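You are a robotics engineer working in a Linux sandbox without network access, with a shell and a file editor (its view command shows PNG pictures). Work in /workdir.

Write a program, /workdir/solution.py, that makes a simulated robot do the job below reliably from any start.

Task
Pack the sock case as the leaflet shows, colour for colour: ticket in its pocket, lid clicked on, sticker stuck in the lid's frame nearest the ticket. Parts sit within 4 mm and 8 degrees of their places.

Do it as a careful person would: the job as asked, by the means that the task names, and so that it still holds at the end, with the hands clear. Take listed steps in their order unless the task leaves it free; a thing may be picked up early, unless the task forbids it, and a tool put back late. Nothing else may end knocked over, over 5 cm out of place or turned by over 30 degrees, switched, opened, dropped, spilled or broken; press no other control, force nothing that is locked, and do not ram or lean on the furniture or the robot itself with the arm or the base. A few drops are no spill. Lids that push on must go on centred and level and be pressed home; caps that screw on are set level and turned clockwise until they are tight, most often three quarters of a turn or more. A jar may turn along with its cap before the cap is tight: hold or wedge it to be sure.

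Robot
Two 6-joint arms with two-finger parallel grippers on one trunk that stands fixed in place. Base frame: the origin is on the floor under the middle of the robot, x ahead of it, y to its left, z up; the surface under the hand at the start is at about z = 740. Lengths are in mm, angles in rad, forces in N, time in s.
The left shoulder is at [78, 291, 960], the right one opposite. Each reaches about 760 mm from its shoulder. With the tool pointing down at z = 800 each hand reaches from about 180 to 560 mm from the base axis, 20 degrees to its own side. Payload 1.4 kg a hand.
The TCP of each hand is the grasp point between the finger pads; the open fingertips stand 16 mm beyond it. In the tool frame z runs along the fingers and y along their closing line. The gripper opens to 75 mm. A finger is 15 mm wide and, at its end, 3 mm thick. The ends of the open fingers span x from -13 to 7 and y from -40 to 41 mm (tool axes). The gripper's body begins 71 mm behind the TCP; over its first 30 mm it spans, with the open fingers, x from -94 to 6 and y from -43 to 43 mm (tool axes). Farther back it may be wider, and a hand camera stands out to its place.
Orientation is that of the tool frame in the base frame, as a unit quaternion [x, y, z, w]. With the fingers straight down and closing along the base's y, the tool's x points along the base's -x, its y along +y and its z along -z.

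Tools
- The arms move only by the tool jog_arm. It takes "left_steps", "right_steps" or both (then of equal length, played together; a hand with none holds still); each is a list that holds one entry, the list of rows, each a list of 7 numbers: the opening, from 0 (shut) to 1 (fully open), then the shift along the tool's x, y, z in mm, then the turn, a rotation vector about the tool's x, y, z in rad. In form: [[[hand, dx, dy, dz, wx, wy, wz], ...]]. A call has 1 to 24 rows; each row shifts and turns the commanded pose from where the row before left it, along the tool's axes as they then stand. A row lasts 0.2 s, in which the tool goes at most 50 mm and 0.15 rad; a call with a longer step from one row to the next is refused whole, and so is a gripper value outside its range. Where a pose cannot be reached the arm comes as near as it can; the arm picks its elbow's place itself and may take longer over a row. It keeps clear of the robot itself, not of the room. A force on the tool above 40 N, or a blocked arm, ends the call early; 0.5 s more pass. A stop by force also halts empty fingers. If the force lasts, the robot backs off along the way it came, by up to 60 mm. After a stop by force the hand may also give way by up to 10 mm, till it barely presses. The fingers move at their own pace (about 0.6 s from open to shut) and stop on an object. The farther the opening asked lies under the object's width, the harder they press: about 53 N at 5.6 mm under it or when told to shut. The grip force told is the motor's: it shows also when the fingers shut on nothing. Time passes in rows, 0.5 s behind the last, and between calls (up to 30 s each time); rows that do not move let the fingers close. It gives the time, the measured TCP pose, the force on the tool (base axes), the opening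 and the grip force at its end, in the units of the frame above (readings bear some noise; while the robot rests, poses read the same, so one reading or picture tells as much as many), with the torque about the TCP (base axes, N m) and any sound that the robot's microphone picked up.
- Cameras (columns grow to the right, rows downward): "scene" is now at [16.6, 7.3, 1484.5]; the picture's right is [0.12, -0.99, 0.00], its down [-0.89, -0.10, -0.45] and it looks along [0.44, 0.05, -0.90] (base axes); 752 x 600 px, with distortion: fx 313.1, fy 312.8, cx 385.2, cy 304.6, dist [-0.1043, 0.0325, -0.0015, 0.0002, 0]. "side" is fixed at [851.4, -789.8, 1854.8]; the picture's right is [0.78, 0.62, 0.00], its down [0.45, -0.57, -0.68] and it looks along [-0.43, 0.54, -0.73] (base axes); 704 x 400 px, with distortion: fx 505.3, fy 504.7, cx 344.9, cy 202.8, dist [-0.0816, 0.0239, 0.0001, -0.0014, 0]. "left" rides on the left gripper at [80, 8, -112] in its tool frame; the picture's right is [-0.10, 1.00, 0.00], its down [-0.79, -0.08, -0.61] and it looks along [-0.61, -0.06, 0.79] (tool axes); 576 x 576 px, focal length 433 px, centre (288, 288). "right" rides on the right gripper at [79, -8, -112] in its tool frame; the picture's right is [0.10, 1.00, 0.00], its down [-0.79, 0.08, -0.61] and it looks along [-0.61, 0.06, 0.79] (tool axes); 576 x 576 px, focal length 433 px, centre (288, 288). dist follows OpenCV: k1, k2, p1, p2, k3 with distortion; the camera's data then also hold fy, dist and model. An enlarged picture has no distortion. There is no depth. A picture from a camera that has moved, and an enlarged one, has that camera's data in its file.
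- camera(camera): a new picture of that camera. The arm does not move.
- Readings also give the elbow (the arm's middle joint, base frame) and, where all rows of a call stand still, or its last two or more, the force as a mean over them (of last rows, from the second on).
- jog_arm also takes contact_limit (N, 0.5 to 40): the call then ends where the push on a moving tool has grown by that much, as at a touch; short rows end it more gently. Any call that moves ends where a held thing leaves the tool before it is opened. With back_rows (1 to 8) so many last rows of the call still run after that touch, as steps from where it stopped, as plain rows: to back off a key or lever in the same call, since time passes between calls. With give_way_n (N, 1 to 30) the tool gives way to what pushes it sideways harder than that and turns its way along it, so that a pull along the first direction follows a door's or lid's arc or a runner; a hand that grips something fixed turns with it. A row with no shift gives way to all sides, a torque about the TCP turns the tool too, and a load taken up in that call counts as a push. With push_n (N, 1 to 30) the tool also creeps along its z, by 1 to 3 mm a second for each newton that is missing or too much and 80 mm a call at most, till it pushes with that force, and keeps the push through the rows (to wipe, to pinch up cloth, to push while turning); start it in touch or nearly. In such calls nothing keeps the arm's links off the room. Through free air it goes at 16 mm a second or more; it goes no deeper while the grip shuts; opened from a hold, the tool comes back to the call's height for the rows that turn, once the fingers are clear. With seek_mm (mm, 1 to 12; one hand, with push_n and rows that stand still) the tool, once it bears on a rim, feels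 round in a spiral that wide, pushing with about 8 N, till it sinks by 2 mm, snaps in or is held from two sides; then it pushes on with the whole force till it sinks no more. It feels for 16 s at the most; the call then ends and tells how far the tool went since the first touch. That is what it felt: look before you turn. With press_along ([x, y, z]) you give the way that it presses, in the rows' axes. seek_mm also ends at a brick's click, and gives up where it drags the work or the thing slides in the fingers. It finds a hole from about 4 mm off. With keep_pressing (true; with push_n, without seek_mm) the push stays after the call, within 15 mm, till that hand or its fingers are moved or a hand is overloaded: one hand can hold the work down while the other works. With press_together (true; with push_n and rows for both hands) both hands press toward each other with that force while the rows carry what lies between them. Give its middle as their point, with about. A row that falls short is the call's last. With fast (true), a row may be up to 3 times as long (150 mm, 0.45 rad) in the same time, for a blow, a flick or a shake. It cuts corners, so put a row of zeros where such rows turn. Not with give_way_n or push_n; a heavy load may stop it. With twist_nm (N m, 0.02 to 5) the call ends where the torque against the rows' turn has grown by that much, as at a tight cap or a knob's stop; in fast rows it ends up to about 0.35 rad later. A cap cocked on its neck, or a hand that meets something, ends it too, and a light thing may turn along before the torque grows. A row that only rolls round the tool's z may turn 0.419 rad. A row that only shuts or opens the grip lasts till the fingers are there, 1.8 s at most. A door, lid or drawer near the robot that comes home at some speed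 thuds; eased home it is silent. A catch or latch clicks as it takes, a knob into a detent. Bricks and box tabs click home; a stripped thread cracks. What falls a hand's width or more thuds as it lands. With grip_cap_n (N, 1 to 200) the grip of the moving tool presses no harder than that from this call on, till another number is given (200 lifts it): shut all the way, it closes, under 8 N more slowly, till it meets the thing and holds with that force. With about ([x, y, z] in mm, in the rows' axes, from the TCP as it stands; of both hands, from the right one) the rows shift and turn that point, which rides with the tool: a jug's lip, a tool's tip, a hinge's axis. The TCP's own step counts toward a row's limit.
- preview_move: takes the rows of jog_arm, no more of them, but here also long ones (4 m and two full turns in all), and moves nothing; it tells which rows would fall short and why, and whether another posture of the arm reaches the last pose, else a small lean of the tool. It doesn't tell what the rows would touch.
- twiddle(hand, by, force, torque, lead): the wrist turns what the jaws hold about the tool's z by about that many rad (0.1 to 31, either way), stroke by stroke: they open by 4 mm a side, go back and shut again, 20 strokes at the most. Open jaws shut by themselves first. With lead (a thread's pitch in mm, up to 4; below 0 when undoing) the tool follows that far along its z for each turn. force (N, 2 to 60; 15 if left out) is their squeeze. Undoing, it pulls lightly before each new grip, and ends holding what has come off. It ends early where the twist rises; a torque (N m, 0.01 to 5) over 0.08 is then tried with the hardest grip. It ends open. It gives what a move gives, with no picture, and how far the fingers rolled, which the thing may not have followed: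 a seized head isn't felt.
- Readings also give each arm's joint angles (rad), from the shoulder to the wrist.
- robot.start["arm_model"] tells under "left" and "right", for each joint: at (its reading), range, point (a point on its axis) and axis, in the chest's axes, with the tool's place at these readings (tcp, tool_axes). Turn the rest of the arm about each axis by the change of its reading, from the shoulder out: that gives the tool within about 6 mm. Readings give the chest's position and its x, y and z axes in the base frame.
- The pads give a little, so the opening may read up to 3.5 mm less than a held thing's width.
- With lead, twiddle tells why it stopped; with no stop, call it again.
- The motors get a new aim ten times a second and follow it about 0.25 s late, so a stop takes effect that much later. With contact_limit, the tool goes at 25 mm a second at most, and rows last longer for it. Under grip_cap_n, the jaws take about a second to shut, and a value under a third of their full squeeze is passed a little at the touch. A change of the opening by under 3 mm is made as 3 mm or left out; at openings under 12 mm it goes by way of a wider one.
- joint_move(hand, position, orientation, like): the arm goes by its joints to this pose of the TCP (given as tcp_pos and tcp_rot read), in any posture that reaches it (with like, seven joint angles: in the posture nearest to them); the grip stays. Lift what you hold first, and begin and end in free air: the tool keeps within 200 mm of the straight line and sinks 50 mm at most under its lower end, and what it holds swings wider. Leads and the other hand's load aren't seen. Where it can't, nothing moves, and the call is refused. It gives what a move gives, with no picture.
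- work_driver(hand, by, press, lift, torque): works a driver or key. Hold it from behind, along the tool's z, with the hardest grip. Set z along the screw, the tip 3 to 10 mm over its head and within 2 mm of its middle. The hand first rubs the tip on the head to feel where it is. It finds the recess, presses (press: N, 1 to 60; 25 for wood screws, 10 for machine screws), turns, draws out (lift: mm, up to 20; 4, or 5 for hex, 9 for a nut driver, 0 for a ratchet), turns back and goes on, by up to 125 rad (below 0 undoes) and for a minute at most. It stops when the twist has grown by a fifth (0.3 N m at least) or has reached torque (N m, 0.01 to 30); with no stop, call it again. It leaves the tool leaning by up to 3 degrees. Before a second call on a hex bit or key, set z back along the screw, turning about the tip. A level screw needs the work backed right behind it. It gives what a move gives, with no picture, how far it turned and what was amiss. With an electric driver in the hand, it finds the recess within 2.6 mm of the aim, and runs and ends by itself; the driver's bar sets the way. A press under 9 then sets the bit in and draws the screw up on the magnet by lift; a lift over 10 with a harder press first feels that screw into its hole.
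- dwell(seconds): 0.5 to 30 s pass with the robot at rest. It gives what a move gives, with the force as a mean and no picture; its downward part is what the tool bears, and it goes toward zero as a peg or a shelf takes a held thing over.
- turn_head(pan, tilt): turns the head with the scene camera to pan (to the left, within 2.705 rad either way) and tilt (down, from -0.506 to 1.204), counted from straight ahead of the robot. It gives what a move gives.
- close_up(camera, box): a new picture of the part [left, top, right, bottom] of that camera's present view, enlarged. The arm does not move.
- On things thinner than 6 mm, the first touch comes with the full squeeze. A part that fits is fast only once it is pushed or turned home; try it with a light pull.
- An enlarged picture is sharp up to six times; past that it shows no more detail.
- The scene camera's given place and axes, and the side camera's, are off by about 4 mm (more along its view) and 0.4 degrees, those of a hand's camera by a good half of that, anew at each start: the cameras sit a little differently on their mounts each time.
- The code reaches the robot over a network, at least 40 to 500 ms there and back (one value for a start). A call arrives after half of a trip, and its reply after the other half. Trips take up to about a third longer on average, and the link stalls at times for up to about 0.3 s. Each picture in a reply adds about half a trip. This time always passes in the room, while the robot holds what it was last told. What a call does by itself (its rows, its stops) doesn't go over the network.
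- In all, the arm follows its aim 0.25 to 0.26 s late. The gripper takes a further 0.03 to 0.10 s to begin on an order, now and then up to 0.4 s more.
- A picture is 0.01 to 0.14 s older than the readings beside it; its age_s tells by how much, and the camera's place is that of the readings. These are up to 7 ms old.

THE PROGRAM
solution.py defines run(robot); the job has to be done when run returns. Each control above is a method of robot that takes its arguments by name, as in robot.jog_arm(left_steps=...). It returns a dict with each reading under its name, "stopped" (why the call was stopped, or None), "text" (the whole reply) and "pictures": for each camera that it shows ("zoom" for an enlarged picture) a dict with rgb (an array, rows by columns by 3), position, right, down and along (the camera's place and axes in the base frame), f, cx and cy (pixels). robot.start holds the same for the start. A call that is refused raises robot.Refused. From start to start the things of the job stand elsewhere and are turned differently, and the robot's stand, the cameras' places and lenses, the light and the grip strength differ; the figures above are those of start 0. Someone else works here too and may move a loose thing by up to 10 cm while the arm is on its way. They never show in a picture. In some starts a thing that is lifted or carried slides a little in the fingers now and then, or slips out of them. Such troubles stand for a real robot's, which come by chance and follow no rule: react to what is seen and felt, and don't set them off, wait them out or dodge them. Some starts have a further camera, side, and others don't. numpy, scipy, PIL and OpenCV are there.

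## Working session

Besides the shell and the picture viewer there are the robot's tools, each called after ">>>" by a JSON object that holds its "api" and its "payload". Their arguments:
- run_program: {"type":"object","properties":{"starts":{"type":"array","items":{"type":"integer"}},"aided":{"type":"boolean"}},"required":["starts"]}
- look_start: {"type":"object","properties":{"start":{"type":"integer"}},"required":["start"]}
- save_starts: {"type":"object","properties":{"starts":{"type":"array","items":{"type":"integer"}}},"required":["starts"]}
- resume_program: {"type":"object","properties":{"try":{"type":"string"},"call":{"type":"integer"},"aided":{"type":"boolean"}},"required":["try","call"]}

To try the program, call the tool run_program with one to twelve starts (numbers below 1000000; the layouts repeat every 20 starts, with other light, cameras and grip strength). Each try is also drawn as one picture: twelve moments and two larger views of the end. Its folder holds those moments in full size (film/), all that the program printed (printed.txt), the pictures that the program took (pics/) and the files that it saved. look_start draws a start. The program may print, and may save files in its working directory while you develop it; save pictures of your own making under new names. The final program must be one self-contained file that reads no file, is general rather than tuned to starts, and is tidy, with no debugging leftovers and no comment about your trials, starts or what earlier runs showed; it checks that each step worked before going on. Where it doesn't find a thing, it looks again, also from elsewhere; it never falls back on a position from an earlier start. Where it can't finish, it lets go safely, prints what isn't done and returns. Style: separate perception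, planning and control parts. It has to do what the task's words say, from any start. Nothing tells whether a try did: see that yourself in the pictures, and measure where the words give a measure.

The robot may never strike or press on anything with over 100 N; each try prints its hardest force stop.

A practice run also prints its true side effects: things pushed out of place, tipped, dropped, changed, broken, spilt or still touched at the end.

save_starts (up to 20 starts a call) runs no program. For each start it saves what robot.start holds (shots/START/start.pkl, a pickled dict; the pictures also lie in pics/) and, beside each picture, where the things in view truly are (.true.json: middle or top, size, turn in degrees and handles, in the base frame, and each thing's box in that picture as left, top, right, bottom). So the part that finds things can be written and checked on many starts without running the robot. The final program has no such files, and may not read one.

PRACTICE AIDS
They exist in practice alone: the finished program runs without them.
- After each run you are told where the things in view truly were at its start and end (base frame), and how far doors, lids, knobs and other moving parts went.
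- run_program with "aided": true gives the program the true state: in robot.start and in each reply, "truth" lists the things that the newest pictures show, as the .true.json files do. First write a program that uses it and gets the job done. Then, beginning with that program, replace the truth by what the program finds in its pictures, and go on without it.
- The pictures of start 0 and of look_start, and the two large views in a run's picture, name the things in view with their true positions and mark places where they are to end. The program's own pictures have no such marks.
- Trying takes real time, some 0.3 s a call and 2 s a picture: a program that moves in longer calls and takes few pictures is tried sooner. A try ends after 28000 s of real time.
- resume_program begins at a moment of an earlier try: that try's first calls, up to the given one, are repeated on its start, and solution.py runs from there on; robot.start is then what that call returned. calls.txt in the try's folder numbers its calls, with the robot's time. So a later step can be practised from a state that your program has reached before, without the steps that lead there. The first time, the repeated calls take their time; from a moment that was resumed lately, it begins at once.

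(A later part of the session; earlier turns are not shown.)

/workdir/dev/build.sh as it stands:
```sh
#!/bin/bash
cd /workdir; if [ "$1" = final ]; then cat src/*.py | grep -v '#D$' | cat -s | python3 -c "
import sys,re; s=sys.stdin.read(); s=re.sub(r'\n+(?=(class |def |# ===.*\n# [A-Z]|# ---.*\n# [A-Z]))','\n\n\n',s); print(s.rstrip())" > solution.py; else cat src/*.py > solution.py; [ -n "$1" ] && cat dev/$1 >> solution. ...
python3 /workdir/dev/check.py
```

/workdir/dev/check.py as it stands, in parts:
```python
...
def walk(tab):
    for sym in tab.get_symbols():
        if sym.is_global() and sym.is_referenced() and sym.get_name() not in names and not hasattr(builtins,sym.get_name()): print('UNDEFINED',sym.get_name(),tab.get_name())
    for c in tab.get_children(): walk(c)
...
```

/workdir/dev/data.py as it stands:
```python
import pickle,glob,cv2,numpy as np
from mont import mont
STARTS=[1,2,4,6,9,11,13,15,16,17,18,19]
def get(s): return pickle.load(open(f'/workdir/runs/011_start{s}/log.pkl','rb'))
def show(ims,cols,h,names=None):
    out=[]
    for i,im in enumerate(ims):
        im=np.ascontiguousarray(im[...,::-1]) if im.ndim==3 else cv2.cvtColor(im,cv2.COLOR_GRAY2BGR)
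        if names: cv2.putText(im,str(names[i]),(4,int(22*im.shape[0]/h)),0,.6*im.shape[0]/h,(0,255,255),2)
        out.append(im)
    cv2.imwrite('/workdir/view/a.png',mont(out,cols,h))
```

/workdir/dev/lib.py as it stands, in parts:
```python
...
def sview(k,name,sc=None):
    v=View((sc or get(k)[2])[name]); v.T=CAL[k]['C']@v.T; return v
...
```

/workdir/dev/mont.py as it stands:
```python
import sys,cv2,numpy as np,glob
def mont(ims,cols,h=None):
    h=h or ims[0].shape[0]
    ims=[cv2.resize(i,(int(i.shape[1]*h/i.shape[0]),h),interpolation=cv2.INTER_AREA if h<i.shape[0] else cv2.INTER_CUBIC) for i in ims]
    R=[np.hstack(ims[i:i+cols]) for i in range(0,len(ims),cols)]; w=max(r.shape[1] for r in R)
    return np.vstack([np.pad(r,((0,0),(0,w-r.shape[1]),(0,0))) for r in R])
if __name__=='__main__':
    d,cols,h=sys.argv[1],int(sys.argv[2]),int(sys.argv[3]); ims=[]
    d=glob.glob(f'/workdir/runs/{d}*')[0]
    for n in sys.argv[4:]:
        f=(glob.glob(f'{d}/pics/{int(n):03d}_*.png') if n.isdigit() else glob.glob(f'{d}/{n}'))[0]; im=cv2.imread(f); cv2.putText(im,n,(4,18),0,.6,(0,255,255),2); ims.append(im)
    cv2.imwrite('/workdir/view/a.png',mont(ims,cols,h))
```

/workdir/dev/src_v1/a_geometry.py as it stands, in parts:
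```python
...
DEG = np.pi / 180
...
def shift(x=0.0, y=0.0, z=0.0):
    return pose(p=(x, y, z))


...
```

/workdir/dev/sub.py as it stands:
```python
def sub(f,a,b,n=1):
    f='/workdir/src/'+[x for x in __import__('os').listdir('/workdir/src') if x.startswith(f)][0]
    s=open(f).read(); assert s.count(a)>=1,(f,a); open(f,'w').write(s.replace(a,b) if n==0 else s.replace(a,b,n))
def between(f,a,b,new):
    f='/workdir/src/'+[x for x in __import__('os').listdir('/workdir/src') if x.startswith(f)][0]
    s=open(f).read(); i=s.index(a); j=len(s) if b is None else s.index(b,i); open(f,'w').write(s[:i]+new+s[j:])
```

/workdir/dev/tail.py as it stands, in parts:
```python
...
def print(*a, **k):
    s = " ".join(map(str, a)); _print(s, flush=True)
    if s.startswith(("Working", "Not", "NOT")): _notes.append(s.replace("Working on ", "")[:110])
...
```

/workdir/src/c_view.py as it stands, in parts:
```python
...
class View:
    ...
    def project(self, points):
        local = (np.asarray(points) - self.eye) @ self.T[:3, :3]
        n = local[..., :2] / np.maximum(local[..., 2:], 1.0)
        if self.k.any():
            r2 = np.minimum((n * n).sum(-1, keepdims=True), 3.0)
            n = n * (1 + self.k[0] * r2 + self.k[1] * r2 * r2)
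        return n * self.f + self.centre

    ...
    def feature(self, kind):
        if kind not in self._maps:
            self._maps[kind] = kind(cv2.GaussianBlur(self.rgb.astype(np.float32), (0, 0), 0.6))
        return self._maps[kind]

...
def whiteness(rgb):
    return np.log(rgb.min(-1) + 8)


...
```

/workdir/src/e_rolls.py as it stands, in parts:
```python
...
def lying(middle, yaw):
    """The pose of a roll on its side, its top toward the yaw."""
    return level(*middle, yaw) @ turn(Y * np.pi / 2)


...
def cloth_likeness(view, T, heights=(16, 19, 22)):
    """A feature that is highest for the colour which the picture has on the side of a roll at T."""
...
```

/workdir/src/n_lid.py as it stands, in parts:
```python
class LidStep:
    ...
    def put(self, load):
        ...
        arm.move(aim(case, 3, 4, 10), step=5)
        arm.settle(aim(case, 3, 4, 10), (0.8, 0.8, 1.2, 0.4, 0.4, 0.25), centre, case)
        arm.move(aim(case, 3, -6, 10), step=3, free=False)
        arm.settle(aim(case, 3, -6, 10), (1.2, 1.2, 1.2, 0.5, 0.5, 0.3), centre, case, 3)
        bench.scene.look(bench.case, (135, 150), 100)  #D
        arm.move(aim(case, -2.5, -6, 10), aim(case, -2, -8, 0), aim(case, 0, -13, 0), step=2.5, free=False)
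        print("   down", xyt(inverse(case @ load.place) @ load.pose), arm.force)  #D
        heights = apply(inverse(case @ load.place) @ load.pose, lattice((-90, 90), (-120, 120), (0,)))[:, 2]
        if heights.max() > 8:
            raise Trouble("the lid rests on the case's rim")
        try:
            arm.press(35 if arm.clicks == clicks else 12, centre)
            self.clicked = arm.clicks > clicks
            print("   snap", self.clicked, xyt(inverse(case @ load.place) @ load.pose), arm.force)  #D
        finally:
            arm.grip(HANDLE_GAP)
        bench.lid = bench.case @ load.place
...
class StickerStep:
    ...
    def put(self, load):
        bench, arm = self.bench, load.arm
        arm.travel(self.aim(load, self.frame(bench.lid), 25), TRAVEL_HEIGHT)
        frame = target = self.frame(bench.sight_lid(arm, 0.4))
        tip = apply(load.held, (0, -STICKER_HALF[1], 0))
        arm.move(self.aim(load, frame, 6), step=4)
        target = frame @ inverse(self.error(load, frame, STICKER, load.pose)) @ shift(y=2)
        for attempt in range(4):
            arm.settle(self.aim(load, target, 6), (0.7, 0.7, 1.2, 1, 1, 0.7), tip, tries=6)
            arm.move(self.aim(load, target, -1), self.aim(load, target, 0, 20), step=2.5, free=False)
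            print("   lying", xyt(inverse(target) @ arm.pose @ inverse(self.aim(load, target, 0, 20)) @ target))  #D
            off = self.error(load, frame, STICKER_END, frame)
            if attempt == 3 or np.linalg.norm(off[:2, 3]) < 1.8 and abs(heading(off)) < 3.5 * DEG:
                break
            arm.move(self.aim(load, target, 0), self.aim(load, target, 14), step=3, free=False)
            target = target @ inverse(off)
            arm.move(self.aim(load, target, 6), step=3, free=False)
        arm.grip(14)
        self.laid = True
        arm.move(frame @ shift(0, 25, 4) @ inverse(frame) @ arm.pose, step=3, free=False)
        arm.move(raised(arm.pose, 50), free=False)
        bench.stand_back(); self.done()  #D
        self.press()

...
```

```bash
cd /workdir; sed -i 's/^    for sym in tab.get_symbols():/    for sym in (tab.get_symbols() if tab.get_name()!="top" else []):/' dev/check.py; for s in 0 1 2 4 11 15; do echo "--- $s"; grep -E "^(==|  plan|   down|   snap|  lid|   sticker off|   lying|  sticker|Work|Not|   slid|   drag)" runs/030_start$s/printed.txt | cut -c1-150; done
```

```text
--- 0
== 0 the things found and within reach 0.0
== 20 the lid clicked on 99.5
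  plan lid right 1.0 pitch 10
   down [-2.  -1.  11.4 -0.3  0.9 -0.2] [7.4 6.6 2.8]
Working on the lid clicked on: the lid rests on the case's rim
   down [-1.8 -1.4  6.1 -0.1  0.8 -0.1] [7.9 5.2 2. ]
   snap True [-1.5 -1.7  2.  -0.1  0.9  0. ] [-0.1 -0.5 -2.6]
  lid [   1.6    0.2   40.2   -0.     0.  -180. ]
== 21 the sticker stuck in its frame 223.3
  sticker [-17.2  37.7  50.5   0.    0.   -0.1]
   sticker off 0.6 45 [-0.2 -1.7  0.  -0.  -0.  -2.3] [ 1.2 -5.3 25.3 30.   0.   0.1]
   lying [-2.9 -1.5  0.   0.1  0.  -0.6]
   sticker off 0.84 31 [-0.6 -6.2  0.   0.  -0.  -0. ] [0. 0. 0. 0. 0. 0.]
   lying [-2.  -1.8 -1.   0.1  0.3 -0.3]
   sticker off 0.78 29 [-0.3  2.7  0.  -0.   0.   1.3] [0. 0. 0. 0. 0. 0.]
   lying [-2.8 -0.4 -1.1  0.3  0.1 -0. ]
   sticker off 0.73 27 [-1.   1.1  0.  -0.   0.   0.3] [0. 0. 0. 0. 0. 0.]
  sticker 0.98 [-0.6  1.1  0.  -0.  -0.  -0.2]
  plan fingertips onto the sticker right 1.0 pitch 10
  sticker 1.0 [-1.6  1.   0.   0.   0.   0.5]
--- 1
== 0 the things found and within reach 0.0
  plan case left 1.0 pitch 15
   drag [-9.3 -8.7  0.  -0.   0.  -1.7] [ 9.8 -0.7 -0.3]
   drag [-4.9 -2.2 -0.  -0.   0.  -0.1] [10.4 -0.2 -0.2]
   drag [-0.8  0.6  0.  -0.   0.   0.4] [10.  -0.4 -0.4]
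   slid [-0.8 -0.5  0.5 -0.6 -2.2  0.6]
== 20 the lid clicked on 143.7
  plan lid right 0.63 pitch 45
   down [ 3.5  2.1  5.8  0.2 -0.5 -0.5] [10.4  3.8  0.9]
   snap True [ 2.   2.3  1.4  0.1 -0.1 -0.6] [ 1.2 -0.3 -2.2]
  lid [ 1.6  0.3 40.2 -0.   0.  -0.6]
== 21 the sticker stuck in its frame 227.8
  sticker [-17.5  37.9  50.5   0.    0.   -0.1]
   sticker off 0.59 44 [-3.  -0.4  0.   0.  -0.  -3. ] [-0.2 -5.4 23.2 29.9  0.2  0.1]
   lying [-0.4 -1.5  2.2 -0.5  0.2 -0.1]
   sticker off 0.92 34 [ 1.9 -6.3  0.  -0.   0.  -0.1] [0. 0. 0. 0. 0. 0.]
   lying [-0.8 -0.9  2.4 -0.1  0.3  0.1]
   sticker off 0.78 29 [-1.3  5.1  0.   0.  -0.   1.9] [0. 0. 0. 0. 0. 0.]
   lying [-1.  -0.8  2.2 -0.2  0.3 -0.1]
   sticker off 0.76 28 [-0.6 -0.4  0.   0.  -0.   0.2] [0. 0. 0. 0. 0. 0.]
  sticker 1.0 [-1.5  0.4  0.  -0.   0.  -0.2]
  plan fingertips onto the sticker left 1.0 pitch 15
  sticker 1.0 [-1.5  0.4  0.  -0.   0.  -0.2]
--- 2
== 0 the things found and within reach 0.0
== 20 the lid clicked on 81.5
  plan lid right 1.0 pitch 5
   down [-0.5 -0.3  6.6 -0.   0.5  0.1] [6.6 2.7 2.2]
   snap True [-1.3 -0.   3.3  0.   0.7  0. ] [ 5.   1.6 -1.7]
  lid [   1.5   -0.2   40.2   -0.    -0.  -179.9]
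== 21 the sticker stuck in its frame 144.5
  sticker [-17.2  37.9  50.5   0.    0.    0.1]
   sticker off 0.62 46 [ 5.2 -0.2 -0.  -0.  -0.  -1.6] [ 0.2 -4.5 22.6 29.9  0.4  0. ]
   lying [-2.2 -1.6  1.3  0.   0.2 -0.5]
   sticker off 0.73 27 [ 0.5 -3.4  0.  -0.   0.   1.1] [0. 0. 0. 0. 0. 0.]
   lying [ 0.1 -1.4 -0.   0.1  0.1  0. ]
   sticker off 0.76 28 [ 1.2 -0.   0.  -0.   0.   0.3] [0. 0. 0. 0. 0. 0.]
  sticker 0.9 [ 1.4  0.   0.  -0.  -0.   0.1]
  plan fingertips onto the sticker right 1.0 pitch 5
  sticker 1.0 [ 0.6  0.   0.  -0.  -0.   0.2]
--- 4
== 0 the things found and within reach 0.0
== 20 the lid clicked on 96.6
  plan lid right 1.0 pitch 30
   down [ 1.4  0.1  4.1 -0.  -0.1 -0.3] [8.2 4.7 1.8]
   snap True [-0.7  0.2 -0.1  0.   0.4 -0.5] [-0.5  0.4 -1.1]
  lid [ 1.5  0.1 40.2  0.  -0.  -0.5]
== 21 the sticker stuck in its frame 174.3
  sticker [-17.2  37.9  50.5   0.    0.   -0. ]
   sticker off 0.71 53 [ 2.4 -1.3  0.   0.  -0.  -2. ] [-1.  -5.5 21.6 30.2  0.7 -0. ]
   lying [-1.3  0.7  0.   0.2  0.  -0. ]
   sticker off 0.81 30 [ 1.  -6.3  0.  -0.  -0.  -0. ] [0. 0. 0. 0. 0. 0.]
   lying [ 1.7 -0.3  0.7 -0.1 -0.2  0.2]
   sticker off 0.78 29 [ 2.   5.2  0.  -0.   0.   1.5] [0. 0. 0. 0. 0. 0.]
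   lying [-1.1  0.2 -1.6  0.2  0.1 -0. ]
   sticker off 0.78 29 [-3.  -0.1  0.  -0.  -0.  -0.2] [0. 0. 0. 0. 0. 0.]
   lying [-1.1 -1.5 -1.8  0.1  0.1 -0.3]
   sticker off 0.78 29 [-0.  -1.7  0.  -0.  -0.  -0.3] [0. 0. 0. 0. 0. 0.]
  sticker 0.97 [ 0.2 -1.6  0.   0.  -0.  -0.7]
  plan fingertips onto the sticker left 1.0 pitch 5
  sticker 1.0 [-0.7 -1.7  0.   0.  -0.  -0.1]
--- 11
== 0 the things found and within reach 0.0
  plan lid right 1.0 pitch 5
   drag [ 2.7 -2.1  0.  -0.  -0.  -0.6] [-8.  -0.6 -0.1]
   drag [ 1.6 -0.9  0.  -0.  -0.  -0.9] [-6.  -0.3  0.5]
   slid [-0.8  1.6  0.7 -0.8 -0.2 -0.9]
  plan rack right 1.0 pitch 5
   drag [17.8  1.7 -0.   0.  -0.   0.6] [-7.  -0.6  3.4]
   drag [14.4  2.2 -0.   0.  -0.   0.2] [-8.9 -0.6  7.4]
   drag [-5.9  0.5 -0.   0.  -0.  -0.9] [-7.9 -3.7  4.4]
   drag [-6.1  0.7 -0.   0.  -0.  -0.6] [-0.9 -0.9  2.6]
   drag [-6.4  0.2 -0.   0.  -0.  -0.3] [ 1.8 -0.3  3.9]
   slid [-0.4 -5.4 -0.6 -3.5 -0.1  0.2]
== 20 the lid clicked on 159.3
  plan lid right 1.0 pitch 25
   down [ 0.6 -0.5  5.3 -0.1 -0.5 -0. ] [ 5.3  5.4 -0.7]
   snap True [-0.6 -0.2  1.6 -0.1 -0.2 -0.2] [ 1.1  1.3 -1.5]
  lid [ 1.4  0.1 40.2 -0.   0.  -0.2]
== 21 the sticker stuck in its frame 218.3
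  sticker [-17.   38.4  50.5   0.    0.    0. ]
   sticker off 0.76 57 [ 4.  -2.   0.   0.   0.  -1.4] [-1.  -4.3 22.8 30.2 -0.   0.4]
   lying [-0.2 -1.9  2.5 -0.1 -0.1  0.3]
   sticker off 0.89 33 [ 2.7 -6.3  0.  -0.  -0.   0. ] [0. 0. 0. 0. 0. 0.]
   lying [-0.9  0.1  0.2  0.2  0.   0.2]
   sticker off 0.81 30 [-1.7  5.7  0.   0.  -0.   1.3] [0. 0. 0. 0. 0. 0.]
   lying [-2.5  0.3 -1.   0.3  0.6 -0.2]
   sticker off 0.89 33 [-1.7 -0.1  0.   0.   0.  -0.6] [0. 0. 0. 0. 0. 0.]
  sticker 0.98 [-1.7 -0.1  0.   0.   0.  -0.1]
  plan fingertips onto the sticker left 1.0 pitch 0
  sticker 1.0 [-2.3 -0.1  0.   0.   0.  -0.3]
--- 15
== 0 the things found and within reach 0.0
  plan lid right 1.0 pitch 5
   drag [ 3.   0.3 -0.  -0.  -0.  -0.1] [-6.9  1.6 -0.9]
   drag [ 1.5 -0.2 -0.   0.  -0.   0. ] [-8.1  1.6  0.3]
   slid [ 0.1 -1.5 -0.7  0.8 -0.1 -0.1]
  plan rack right 1.0 pitch 5
   drag [18.1 -2.2 -0.  -0.  -0.  -0.5] [-7.5  0.2  3. ]
   drag [13.4 -2.9 -0.  -0.  -0.   0.8] [-10.1   2.3   7.6]
   drag [-6.9  1.3 -0.  -0.  -0.   0.5] [-8.4  2.1  3.1]
   drag [-7.   1.3 -0.  -0.  -0.   0.5] [-2.3 -1.4  3.2]
   drag [-7.3  1.1 -0.  -0.  -0.  -0.6] [ 2.1 -3.4  3.4]
   slid [-0.4  7.3 -0.8  2.3 -0.3 -0.9]
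== 20 the lid clicked on 166.3
  plan lid right 1.0 pitch 5
   down [-1.   0.4  7.5  0.   0.7 -0.3] [6.8 3.8 2.5]
Working on the lid clicked on: the lid rests on the case's rim
   down [-1.2  0.   4.2  0.1  0.4 -0. ] [7.  3.5 1.9]
   snap True [-1.1 -0.4  0.5  0.   0.3  0.1] [-0.4  0.4 -1.4]
  lid [   1.5   -0.2   40.2    0.    -0.  -179.9]
== 21 the sticker stuck in its frame 287.6
  sticker [-17.2  37.8  50.5   0.    0.   -0.1]
   sticker off 0.81 61 [ 3.  -2.3  0.  -0.   0.  -1.4] [-2.  -2.8 21.7 30.3  0.8 -0.1]
   lying [ 1.   0.4  0.6  0.1  0.1 -0.3]
   sticker off 0.78 29 [ 2.3 -0.8  0.  -0.  -0.   1. ] [0. 0. 0. 0. 0. 0.]
   lying [ 0.2  0.9 -0.2  0.3 -0.  -0.1]
   sticker off 0.78 29 [-0.8  0.1  0.  -0.  -0.   0.1] [0. 0. 0. 0. 0. 0.]
  sticker 0.95 [-0.7  0.2  0.  -0.  -0.   0.2]
  plan fingertips onto the sticker right 1.0 pitch 0
  sticker 1.0 [-1.4  0.2  0.  -0.  -0.   0.1]
```

```bash
cd /workdir; ls runs/030_start4 | grep -E "st(held|uck)" | grep png; python3 dev/mont.py 030_start4 3 420 'd0*stheld.png' 'd0*stuck.png' && echo ok; grep -n "STICKER" src/d_shapes.py
```

```text
d024_stheld.png
d025_stheld.png
d026_stheld.png
d027_stheld.png
d028_stheld.png
d030_stuck.png
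d033_stuck.png
ok
144:STICKER_HALF, BLOCK_HALF, BLOCK_TOP = (22.0, 35.0), (28.8, 44.4), 50.0
145:STICKER_ON_BLOCK = shift(-17, 37.5, BLOCK_TOP + 0.5)
146:STICKER_EDGES = np.vstack([side_edge(axis, sign, STICKER_HALF, 0, 1, 2, 2.5)
148:STICKER = Shape(lambda eye: STICKER_EDGES, whiteness, 0.1)
149:STICKER_END = Shape(lambda eye: STICKER_EDGES[STICKER_EDGES[:, 1] < -10], whiteness, 0.1)
```

View /workdir/view/a.png

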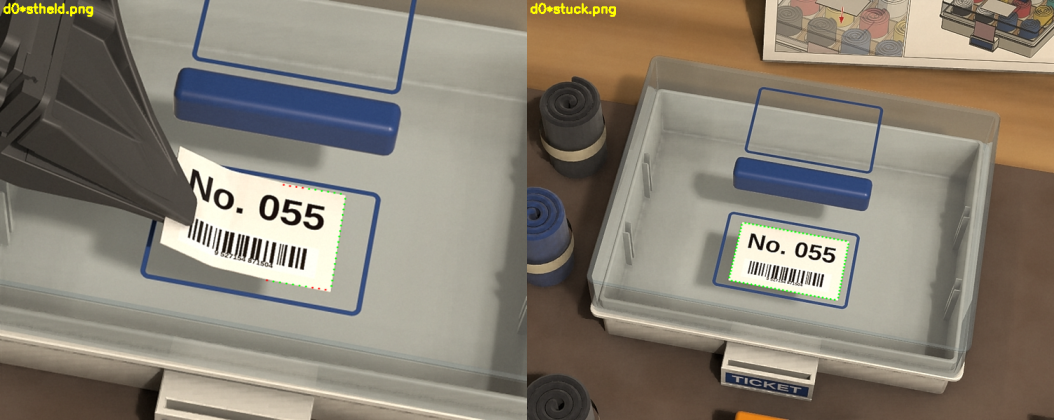

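```bash
cd /workdir; python3 dev/mont.py 030_start4 3 400 'd024_stheld.png' 'd025_stheld.png' 'd026_stheld.png' && echo ok; sed -n 1,200p src/c_view.py | sed -n 60,250p; sed -n 200,250p src/c_view.py
```

```text
ok
    return np.log(rgb.min(-1) + 8)


def brightness(rgb):
    return np.log(rgb.mean(-1) + 8)


def warmth(rgb):
    return np.log((rgb[..., 0] + 15) / (rgb[..., 2] + 15))


def tan(rgb):
    return np.log(rgb[..., 0] + 8) + 0.5 * warmth(rgb)


def blueness(rgb):
    return -warmth(rgb)


def edge(a, b, falling, step=4.0, trim=0.0):
    """Samples (point, direction, way in which the feature falls) along a straight edge."""
    a, b = np.asarray(a, float), np.asarray(b, float)
    length = np.linalg.norm(b - a)
    count = max(2, int((length - 2 * trim) / step) + 1)
    along = np.linspace(trim, length - trim, count)[:, None]
    direction = (b - a) / length
    return np.hstack([a + along * direction, np.tile(np.r_[direction, falling], (count, 1))])


def project_edges(view, edges, T):
    """Base points, pixels and pixel normals (toward the falling side) of edge samples."""
    points = apply(T, edges[:, :3])
    uv = view.project(points)
    tangent = view.project(points + edges[:, 3:6] @ T[:3, :3].T) - uv
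    falling = view.project(points + edges[:, 6:9] @ T[:3, :3].T) - uv
    normal = np.c_[-tangent[:, 1], tangent[:, 0]]
    normal /= np.linalg.norm(normal, axis=1, keepdims=True) + 1e-9
    return points, uv, normal * np.where((normal * falling).sum(1) < 0, -1, 1)[:, None]


def edge_offsets(image, uv, normal, reach, contrast):
    """How far along each normal the nearest clear fall of the image lies (NaN for none)."""
    steps = np.arange(-reach - 2, reach + 2.5)
    across = uv[:, None] + steps[None, :, None] * normal[:, None]
    tangent = normal[:, None, ::-1] * [-1, 1]
    profile = sum(read_pixels(image, across + k * tangent) for k in (-2, 0, 2)) / 3
    fall = profile[:, :-2] - profile[:, 2:]
    middle, steps = fall[:, 1:-1], steps[2:-2]
    peak = (middle >= fall[:, :-2]) & (middle > fall[:, 2:]) & (middle > contrast)
    score = np.where(peak, np.sqrt(np.abs(middle)) * (1 - 0.6 * (steps / reach) ** 2), 0)
    best, row = score.argmax(1), np.arange(len(uv))
    a, b, c = fall[row, best], fall[row, best + 1], fall[row, best + 2]
    offset = steps[best] + 0.5 * (a - c) / np.minimum(a - 2 * b + c, -1e-6)
    return np.where(score.max(1) > 0, offset, np.nan)


class Shape:
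    """A thing's visible edges as a function of the eye's place in the thing's frame."""

    def __init__(self, edges, feature, contrast=0.05):
        self.edges, self.feature, self.contrast = edges, feature, contrast

    def seen_from(self, view, T):
        return self.edges(apply(inverse(T), view.eye))


class Fit:
    """A fitted pose and its twist covariance, with how many of the edges in view agree."""

    def __init__(self, T, cov, count, total, surprise):
        self.T, self.cov, self.count = T, cov, count
        self.share = count / max(total, 1)
        self.score = count - (total - count) / 2 - surprise


def refine(views, shape, T0, root, x=None, reaches=(8, 5, 3, 2, 2), noise=1.0):
    """Fits the pose displaced(T0, root @ x), x standard normal, to the edges in the views."""
    x = np.zeros(root.shape[1]) if x is None else x.copy()
    for reach in reaches:
        T = displaced(T0, root @ x)
        rows, offsets = [], []
        for view in views:
            points, uv, normal = project_edges(view, shape.seen_from(view, T), T)
            shown = view.shows(uv)
            if not shown.any():
                continue
            points, uv, normal = points[shown], uv[shown], normal[shown]
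            slope = np.stack([((view.project(points + 0.1 * axis) - uv) * normal).sum(1) * 10
                              for axis in np.eye(3)], 1)
            rows.append(np.hstack([slope, np.cross(points - T[:3, 3], slope)]) @ root)
            offsets.append(edge_offsets(view.feature(shape.feature), uv, normal, reach,
                                        shape.contrast))
        if not rows:
            return Fit(T, root @ root.T, 0, 0, np.inf)
        offsets = np.concatenate(offsets)
        found = np.isfinite(offsets)
        J, r = np.vstack(rows)[found], offsets[found]
        step = np.zeros_like(x)
        for scale in np.geomspace(reach, max(0.5, reach / 6), 6):
            weight = 1 / (1 + ((r - J @ step) / scale) ** 2) ** 2 / noise ** 2
            information = J.T @ (J * weight[:, None]) + np.eye(len(x))
            step = np.linalg.solve(information, J.T @ (weight * r) - x)
        x += step
    count = int((np.abs(r - J @ step) < 1).sum())
    cov = root @ np.linalg.solve(information, root.T)
    return Fit(displaced(T0, root @ x), cov, count, len(offsets), x @ x)


def edge_distances(view, shape, bins=12):
    """For each direction of fall, every pixel's distance from an edge that falls that way."""
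    key = (shape.feature, shape.contrast)
    if key not in view._maps:
        image = view.feature(shape.feature)
        dx, dy = (cv2.Sobel(image, cv2.CV_32F, *order) / 4 for order in ((1, 0), (0, 1)))
        gain = 200 / shape.contrast
        ridge = cv2.Canny(*(np.clip(d * gain, -3e4, 3e4).astype(np.int16) for d in (dx, dy)),
                          300, 500, L2gradient=True) > 0
        way = np.arctan2(-dy, -dx)
        view._maps[key] = np.stack([cv2.distanceTransform(
            (~(ridge & (np.cos(way - 2 * np.pi * k / bins) > np.cos(1.5 * np.pi / bins)))
             ).astype(np.uint8), cv2.DIST_L2, 3) for k in range(bins)])
    return view._maps[key]


def search(view, shape, T0, root, draws=6000, keep=4, first=14.0):
    """Annealed random search for the x (as in refine) whose edges lie nearest the picture's."""
    rng = np.random.default_rng(0)
    distances = edge_distances(view, shape)
    edges = shape.seen_from(view, T0)
    edges = edges[np.linspace(0, len(edges) - 1, min(len(edges), 110)).astype(int)]
    points, uv, normal = project_edges(view, edges, T0)
    ways = edges[:, 3:6] @ T0[:3, :3].T
    tangent = view.project(points + ways) - uv
    ways *= np.sign(tangent[:, 0] * normal[:, 1] - tangent[:, 1] * normal[:, 0])[:, None]

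    def cost(xs, limit):
        twists = xs @ root.T
        turns = Rotation.from_rotvec(twists[:, 3:]).as_matrix().transpose(0, 2, 1)
        moved = (points - T0[:3, 3]) @ turns + (T0[:3, 3] + twists[:, None, :3])
        at = view.project(moved)
        way = view.project(moved + ways @ turns) - at
        way = view.project(moved + ways @ turns) - at
        angle = np.arctan2(way[..., 0], -way[..., 1]) / (2 * np.pi) * len(distances)
        pixel = np.clip(at, 0, view.size - 1).astype(int)
        gap = distances[np.round(angle).astype(int) % len(distances), pixel[..., 1], pixel[..., 0]]
        miss = np.where(view.shows(at), np.minimum(gap / limit, 1), 0.6)
        return miss.mean(1) + 0.002 * (xs * xs).sum(1)

    xs = rng.normal(size=(draws, root.shape[1]))
    slope = np.stack([(view.project(apply(displaced(T0, 0.01 * column), edges[:, :3])) - uv)
                      .ravel() * 100 for column in root.T], 1) / np.sqrt(len(edges))
    stiffness = slope.T @ slope
    for limit in np.geomspace(first, 3, 6):
        order = np.argsort(cost(xs, limit))
        seeds = distinct(xs[order[:600]], stiffness, limit / 2, 40)
        cov = np.linalg.inv(stiffness / (limit / 3) ** 2 + 4 * np.eye(len(stiffness)))
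        noise = rng.normal(size=(len(seeds), 50, len(cov))) @ np.linalg.cholesky(cov).T
        noise[:, 0] = 0
        xs = (seeds[:, None] + noise).reshape(-1, len(cov))
    return distinct(xs[np.argsort(cost(xs, 3))[:600]], stiffness, 4, keep)


def distinct(xs, metric, apart, count):
    """The first few of xs that lie more than apart from each other."""
    chosen = []
    while len(xs) and len(chosen) < count:
        chosen.append(xs[0])
        gap = xs - xs[0]
        xs = xs[((gap @ metric) * gap).sum(1) > apart ** 2]
    return np.array(chosen)


def locate(view, shape, T0, root, **options):
    """Searches for a shape round a pose and returns the best refined fit."""
    fits = [refine([view], shape, T0, root, x, reaches=(6, 4, 3, 2, 2))
            for x in search(view, shape, T0, root, **options)]
    return max(fits, key=lambda fit: fit.score)


def spread(x=0.0, y=0.0, z=0.0, roll=0.0, pitch=0.0, yaw=0.0, axes=None):
    """Square root of a twist covariance, from deviations in mm and degrees along some axes."""
    sigma = np.array([x, y, z, roll * DEG, pitch * DEG, yaw * DEG])
    root = np.diag(sigma)[:, sigma > 0]
    return root if axes is None else np.kron(np.eye(2), axes[:3, :3]) @ root


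def combined(*roots):
    """Square root of the sum of some covariances."""
    u, sigma, _ = np.linalg.svd(np.hstack(roots), full_matrices=False)
    return u * sigma
```

View /workdir/view/a.png

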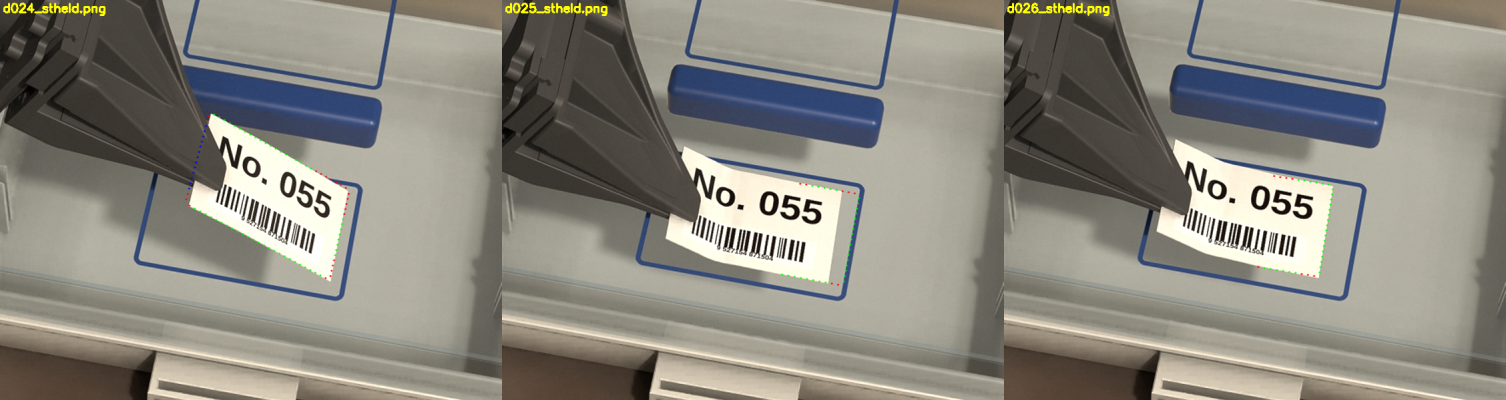

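```bash
cd /workdir; grep -l -E "slipped|leaves the tool|left the tool|thud" runs/*/printed.txt | tr '\n' ' '; echo; grep -h -E "^Working" runs/0{2,3}*/printed.txt | sed 's/Working on //' | sort | uniq -c | sort -rn | head -40; grep -h -E "^   !" runs/0{2,3}*/printed.txt | sed -E 's/[0-9.-]+/N/g' | cut -c1-140 | sort | uniq -c | sort -rn | head -20; sed -n 1,60p src/c_view.py; grep -n "CASE_RIM\b.*=\|LID_SEAT.*=\|^MAT\|TABLE.*=" src/d_shapes.py
```

```text
     27 the lid clicked on: the right arm can't reach there
     22 the long divider in its place: the long divider doesn't go down
     16 the ticket in its place: the fingers missed the ticket
     16 the sticker stuck in its frame: the left arm can't reach there
     14 the ticket in its place: no hand can move the ticket
     12 a yellow roll in its cell: the left arm didn't get where it was sent
     12 a red roll in its cell: the left arm didn't get where it was sent
     12 a blue roll in its cell: the left arm didn't get where it was sent
     12 a black roll in its cell: the left arm didn't get where it was sent
      8 the ticket in its place: the ticket doesn't go into its pocket
      6 the ticket in its place: the left arm didn't get where it was sent
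      6 the sticker stuck in its frame: the left arm didn't get where it was sent
      6 the short divider in its place: the short divider doesn't go down
      6 the lid clicked on: the left arm didn't get where it was sent
      6 all rolls in the middle of their cells: the left arm didn't get where it was sent
      5 a teal roll in its cell: the left arm didn't get where it was sent
      2 the ticket in its place: the right arm can't reach there
      2 the long divider in its place: the long divider is held up at the rim
      2 the lid clicked on: the lid rests on the case's rim
      2 a blue roll in its cell: the left arm can't reach there
      1 the things found and within reach: the right arm didn't get where it was sent
      1 the things found and within reach: the fingers don't get round the rack
      1 the things found and within reach: the fingers don't get round the lid
      1 the lid clicked on: the right arm didn't get where it was sent
      1 a teal roll in its cell: the left hand's camera doesn't show the teal roll where it should be
      1 a blue roll in its cell: the fingers don't get round the blue roll
      1 a blue roll in its cell: the blue roll doesn't go into its cell
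     10    ! heard: snap
      2    ! right hand out of reach, approached as far as the arm can: row N (row N: the arm would meet the robot's body; short by N mm and N rad)
# =============================================================================================
# Perception: pictures and edge fitting
# =============================================================================================


class View:
    """A picture with its camera; hidden(points) tells which points the robot itself covers."""

    def __init__(self, picture, T=None):
        self.rgb = np.asarray(picture["rgb"])
        axes = np.array([picture["right"], picture["down"], picture["along"]], float).T
        self.reported = pose(orthonormal(axes), picture["position"])
        self.T = self.reported if T is None else T
        self.f = np.array([picture["f"], picture.get("fy", picture["f"])], float)
        self.centre = np.array([picture["cx"], picture["cy"]], float)
        self.k = np.array(picture.get("dist", np.zeros(5)), float)
        self.size = np.array(self.rgb.shape[1::-1])
        self.mask = np.zeros(self.rgb.shape[:2], np.uint8)
        self._maps = {}

    @property
    def eye(self):
        return self.T[:3, 3]

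    def project(self, points):
        local = (np.asarray(points) - self.eye) @ self.T[:3, :3]
        n = local[..., :2] / np.maximum(local[..., 2:], 1.0)
        if self.k.any():
            r2 = np.minimum((n * n).sum(-1, keepdims=True), 3.0)
            n = n * (1 + self.k[0] * r2 + self.k[1] * r2 * r2)
        return n * self.f + self.centre

    def shows(self, uv, margin=3):
        inside = ((uv > margin) & (uv < self.size - margin)).all(-1)
        pixel = np.clip(uv, 0, self.size - 1).astype(int)
        return inside & (self.mask[pixel[..., 1], pixel[..., 0]] == 0)

    def cover(self, points, grow=5):
        """Masks the convex body that these points span."""
        hull = cv2.convexHull(np.clip(self.project(points), -2e4, 2e4).astype(np.int32))
        cv2.fillConvexPoly(self.mask, hull, 1)
        cv2.polylines(self.mask, [hull], True, 1, max(1, 2 * grow))

    def feature(self, kind):
        if kind not in self._maps:
            self._maps[kind] = kind(cv2.GaussianBlur(self.rgb.astype(np.float32), (0, 0), 0.6))
        return self._maps[kind]

    def sample(self, image, points):
        return read_pixels(image, self.project(points))


def read_pixels(image, uv):
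    grid = (uv - 0.5).astype(np.float32).reshape(-1, uv.shape[-2], 2)
    values = cv2.remap(image, grid, None, cv2.INTER_LINEAR, borderMode=cv2.BORDER_REPLICATE)
    return values.reshape(uv.shape[:-1] + image.shape[2:])


def whiteness(rgb):
    return np.log(rgb.min(-1) + 8)
6:TABLE, MAT = 740.0, 749.0
8:CASE_FOOT, CASE_FLOOR, CASE_RIM, FLANGE_TOP, FLANGE_FOOT = 3.5, 4.0, 51.0, 40.2, 38.8
34:        edges += [outline, side_edge(axis, sign, CASE_INNER, CASE_RIM, -1, step=8.0)]
123:LID_HALF, LID_TOP, LID_SEAT = (92.3, 121.3), 39.5, FLANGE_TOP
```

```bash
cd /workdir; cat > /tmp/e.py <<'E'
import sys; sys.path.insert(0,'/workdir/dev')
from sub import *
sub('c_','''def brightness(rgb):''','''def paper(rgb):
    """Whiteness without the thin dark lines of print."""
    return ndimage.grey_closing(whiteness(rgb), 15)


def brightness(rgb):''')
sub('d_','STICKER_EDGES[:, 1] < -10], whiteness','STICKER_EDGES[:, 1] < -10], paper')
sub('n_','heights.max() > 8:','heights.max() > 10.5:')
sub('n_',' @ shift(y=2)\n',' @ shift(y=2.5)\n')
E
cd dev; python3 /tmp/e.py; cd ..; dev/build.sh; cat dev/lib.py; cat dev/t23.py; cat src/a_geometry.py | sed -n 1,93p
```

```text
import glob,pickle,time,sys
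exec(''.join(open(f).read() for f in sorted(glob.glob('/workdir/src/*.py'))))
from data import *
np.set_printoptions(suppress=True,precision=2,linewidth=170)
def overlay(view,shape,T,k=1,im=None):
    im=cv2.resize(view.rgb,None,fx=k,fy=k,interpolation=cv2.INTER_CUBIC) if im is None else im
    P,uv,n=project_edges(view,shape.seen_from(view,T),T); ok=view.shows(uv)
    off=edge_offsets(view.feature(shape.feature),uv,n,3,shape.contrast)
    for u,o,s in zip(uv,off,ok):
        if np.abs(u).max()<3000: cv2.circle(im,(int((u[0]*k-.5)*16),int((u[1]*k-.5)*16)),20,(0,0,255) if not s else (0,255,0) if abs(o)<1 else (255,0,0),-1,cv2.LINE_AA,4)
    return im
def xyt(T): return np.r_[T[:3,3],np.degrees(rotvec(T[:3,:3]))]
CAL=pickle.load(open('/workdir/dev/cal.pkl','rb'))
def sview(k,name,sc=None):
    v=View((sc or get(k)[2])[name]); v.T=CAL[k]['C']@v.T; return v
def planim(v,T,x0,x1,y0,y1,z,res=.25,gamma=.7,grid=10):
    xs=np.arange(x1,x0,-res)-res/2; ys=np.arange(y1,y0,-res)-res/2
    P=np.stack([*np.meshgrid(xs,ys,indexing='ij'),np.full((len(xs),len(ys)),z)],-1)
    im=(255*(v.sample(v.rgb,apply(T,P))/255.)**gamma).astype(np.uint8)
    for x in np.arange(np.ceil(x0/grid)*grid,x1,grid):
        r=int((x1-x)/res); cv2.line(im,(0,r),(8,r),(0,255,255)); cv2.putText(im,'%d'%x,(9,r+4),0,.35,(0,255,255))
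        for y in np.arange(np.ceil(y0/grid)*grid,y1,grid): cv2.circle(im,(int((y1-y)/res),r),1,(0,255,255),-1)
    for y in np.arange(np.ceil(y0/grid/2)*grid*2,y1,grid*2): cv2.putText(im,'%d'%y,(int((y1-y)/res)-10,10),0,.35,(0,255,255))
    return im
LAYOUT={0:(0,0),3:(0,0),5:(0,0),7:(0,0),16:(0,0),19:(0,0),4:(0,50),10:(0,50),6:(0,-50),2:(0,-100),8:(0,-100),9:(0,-100),1:(100,100),13:(100,100),18:(100,100),11:(-50,100),12:(-50,100),14:(-50,100),15:(-50,-100),17:(-50,50)}
class FakeRobot:
    def __init__(s,start): s.start=start
def arms_of(k):
    r=FakeRobot(get(k)[0]); out=[]
    for side in ('left','right'):
        a=Arm(r,side); c=CAL[k][side]; a.calibration.x,a.calibration.root=c[0],c[1]; out.append(a)
    return out
def load(pattern):
    f=sorted(glob.glob('/workdir/runs/'+pattern+'*.pkl'))[0]; d,Ts=pickle.load(open(f,'rb'))
    v=View.__new__(View); v.__dict__=d; return v,Ts[0]
def bench_of(run,i):
    folder='/workdir/runs/'+run
    b=Bench(FakeRobot(pickle.load(open(folder+'/start.pkl','rb'))))
    arms,state,b.scene.correction,slots,_=pickle.load(open(folder+'/state%02d.pkl'%i,'rb'))
    for arm,(a,c,t) in zip(b.arms,arms):
        arm.__dict__.update(a); arm.calibration.__dict__.update(c); arm.trail.__dict__.update(t)
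    b.__dict__.update(state); b.racked=[c for c in b.racked if c.slot in slots]
    return b
from lib import *
ims=[]
for k in STARTS:
    v=sview(k,'rolls'); c=sview(k,'case'); case=CAL[k].get('case') if 'case' in CAL[k] else None
    dx,dy=LAYOUT[k]
    if case is None: case=locate(c,CASE,level(457+dx,-10+dy,MAT),spread(6,6,yaw=2)).T
    white=case_white(c,case)
    tops=level(*case[:2,3],MAT+ROLL_HALF+GROOVE_TOP)@shift(-50,200)
    st=[top@shift(z=-GROOVE_TOP) for _,top in find_spirals(v,tops,(330,420),least=.36)]
    for T in st: v.cover(roll_outline(T),2)
    v.cover(apply(case,lattice((-112,96),(-125,125),(0,52))))
    ground=lambda p: MAT if apply(inverse(case),p)[0]<108 else TABLE
    for colour in ('white','yellow','black','red','blue','teal'):
        t=time.time(); f=find_lying(v,case@shift(-50,200,20),(330,420),colour,white,ground)
        if f: print(k,len(st),colour,[(round(float(a),2),T[:3,3].round(),round(np.degrees(np.arctan2(T[1,2],T[0,2]))),round(float(top_evidence(v,T)),2)) for a,T in f],round(time.time()-t,1))
        for a,T in f:
            im=v.rgb.copy(); s=silhouette(v,roll_outline(T)); 
            for u in s: cv2.circle(im,tuple(int(x) for x in u),1,(0,255,0),-1)
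            u=v.project(T[:3,3]).astype(int); im=np.pad(im,((70,70),(70,70),(0,0))); ims.append((im[u[1]:u[1]+140,u[0]:u[0]+140],'%d %s'%(k,colour)))
show([i for i,_ in ims],6,240,[n for _,n in ims])
"""Packs the sock case as its leaflet shows: dividers, rolls, ticket, lid and sticker.

Lengths are in mm and poses are 4 x 4 matrices in the base frame. The file has four parts:
geometry, perception, planning and control; the steps of the job come last.
"""
import itertools

import cv2
import numpy as np
from scipy import ndimage
from scipy.optimize import least_squares
from scipy.signal import fftconvolve
from scipy.spatial.transform import Rotation

# =============================================================================================
# Geometry
# =============================================================================================

X, Y, Z = np.eye(3)
DEG = np.pi / 180


def rot(vector):
    return Rotation.from_rotvec(np.asarray(vector, float)).as_matrix()


def rotvec(R):
    return Rotation.from_matrix(R).as_rotvec()


def skew(v):
    return np.array([[0, -v[2], v[1]], [v[2], 0, -v[0]], [-v[1], v[0], 0]])


def pose(R=None, p=None):
    T = np.eye(4)
    if R is not None:
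        T[:3, :3] = R
    if p is not None:
        T[:3, 3] = p
    return T


def shift(x=0.0, y=0.0, z=0.0):
    return pose(p=(x, y, z))


def turn(vector):
    return pose(rot(vector))


def level(x, y, z, yaw=0.0):
    return pose(rot(Z * yaw), (x, y, z))


def inverse(T):
    return pose(T[:3, :3].T, -T[:3, :3].T @ T[:3, 3])


def apply(T, points):
    return np.asarray(points, float) @ T[:3, :3].T + T[:3, 3]


def heading(T):
    return np.arctan2(T[1, 0], T[0, 0])


def difference(A, B):
    """The twist (shift, turn about A's origin, in base axes) that takes pose A to pose B."""
    return np.r_[B[:3, 3] - A[:3, 3], rotvec(B[:3, :3] @ A[:3, :3].T)]


def displaced(T, twist):
    return pose(rot(twist[3:]) @ T[:3, :3], T[:3, 3] + twist[:3])


def carry(offset):
    """Matrix that restates a twist about a point as a twist about that point plus offset."""
    M = np.eye(6)
    M[:3, 3:] = -skew(offset)
    return M


def orthonormal(R):
    u, _, v = np.linalg.svd(R)
    return u @ v


def tool(yaw=0.0, pitch=0.0, roll=0.0):
    """Fingers down, pointing away from the camera's side by pitch; yaw 0 has the camera at -x."""
    return turn(Z * yaw) @ pose(np.diag([-1.0, 1.0, -1.0])) @ turn(-Y * pitch) @ turn(X * roll)
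```

```bash
cd /workdir/dev; cat > t24.py <<'E'
from lib import *
TRUE={9:(624,239,7),16:(618,422,-5),17:(574,357,1),18:(727,522,-7),19:(618,251,0)}
ims=[];names=[]
for k,(x,y,a) in TRUE.items():
    v=sview(k,'rolls'); T=lying((x,y,763.5),a*DEG)
    u=v.project(T[:3,3]).astype(int); crop=lambda im: np.pad(im,((60,60),(60,60))+((0,0),)*(im.ndim-2))[u[1]:u[1]+120,u[0]:u[0]+120]
    print(k,v.size,v.f)
    L=np.log(cv2.GaussianBlur(v.rgb.astype(np.float32),(0,0),.7)+8)
    ims.append(crop(v.rgb)); names.append(str(k))
    like=v.feature(cloth_likeness(v,T,(-20,-16,16,20)))
    g=lambda m: np.repeat((255*np.clip(m,0,1)).astype(np.uint8)[...,None],3,2)
    ims.append(crop(g(1+like/.4))); names.append('like')
    rg=L[...,0]-L[...,1]; gb=L[...,1]-L[...,2]
    ims.append(crop(g(.2+rg/.6))); names.append('r-g'); ims.append(crop(g(.2+gb/1.4))); names.append('g-b')
order=[i*4+j for j in range(4) for i in range(5)]
show([ims[i] for i in order],5,240,[names[i] for i in order]) if 0 else cv2.imwrite('/workdir/view/a.png',np.vstack([np.hstack([cv2.resize(ims[i*4+j],(240,240),interpolation=cv2.INTER_CUBIC) for i in range(5)]) for j in range(4)])[...,::-1])
E
python3 t24.py
```

```text
9 [752 599] [910.8 910.8]
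16 [752 599] [1008.7 1008.7]
17 [752 599] [918.7 918.7]
18 [752 599] [1093.6 1093.6]
19 [752 599] [997.1 997.1]
```

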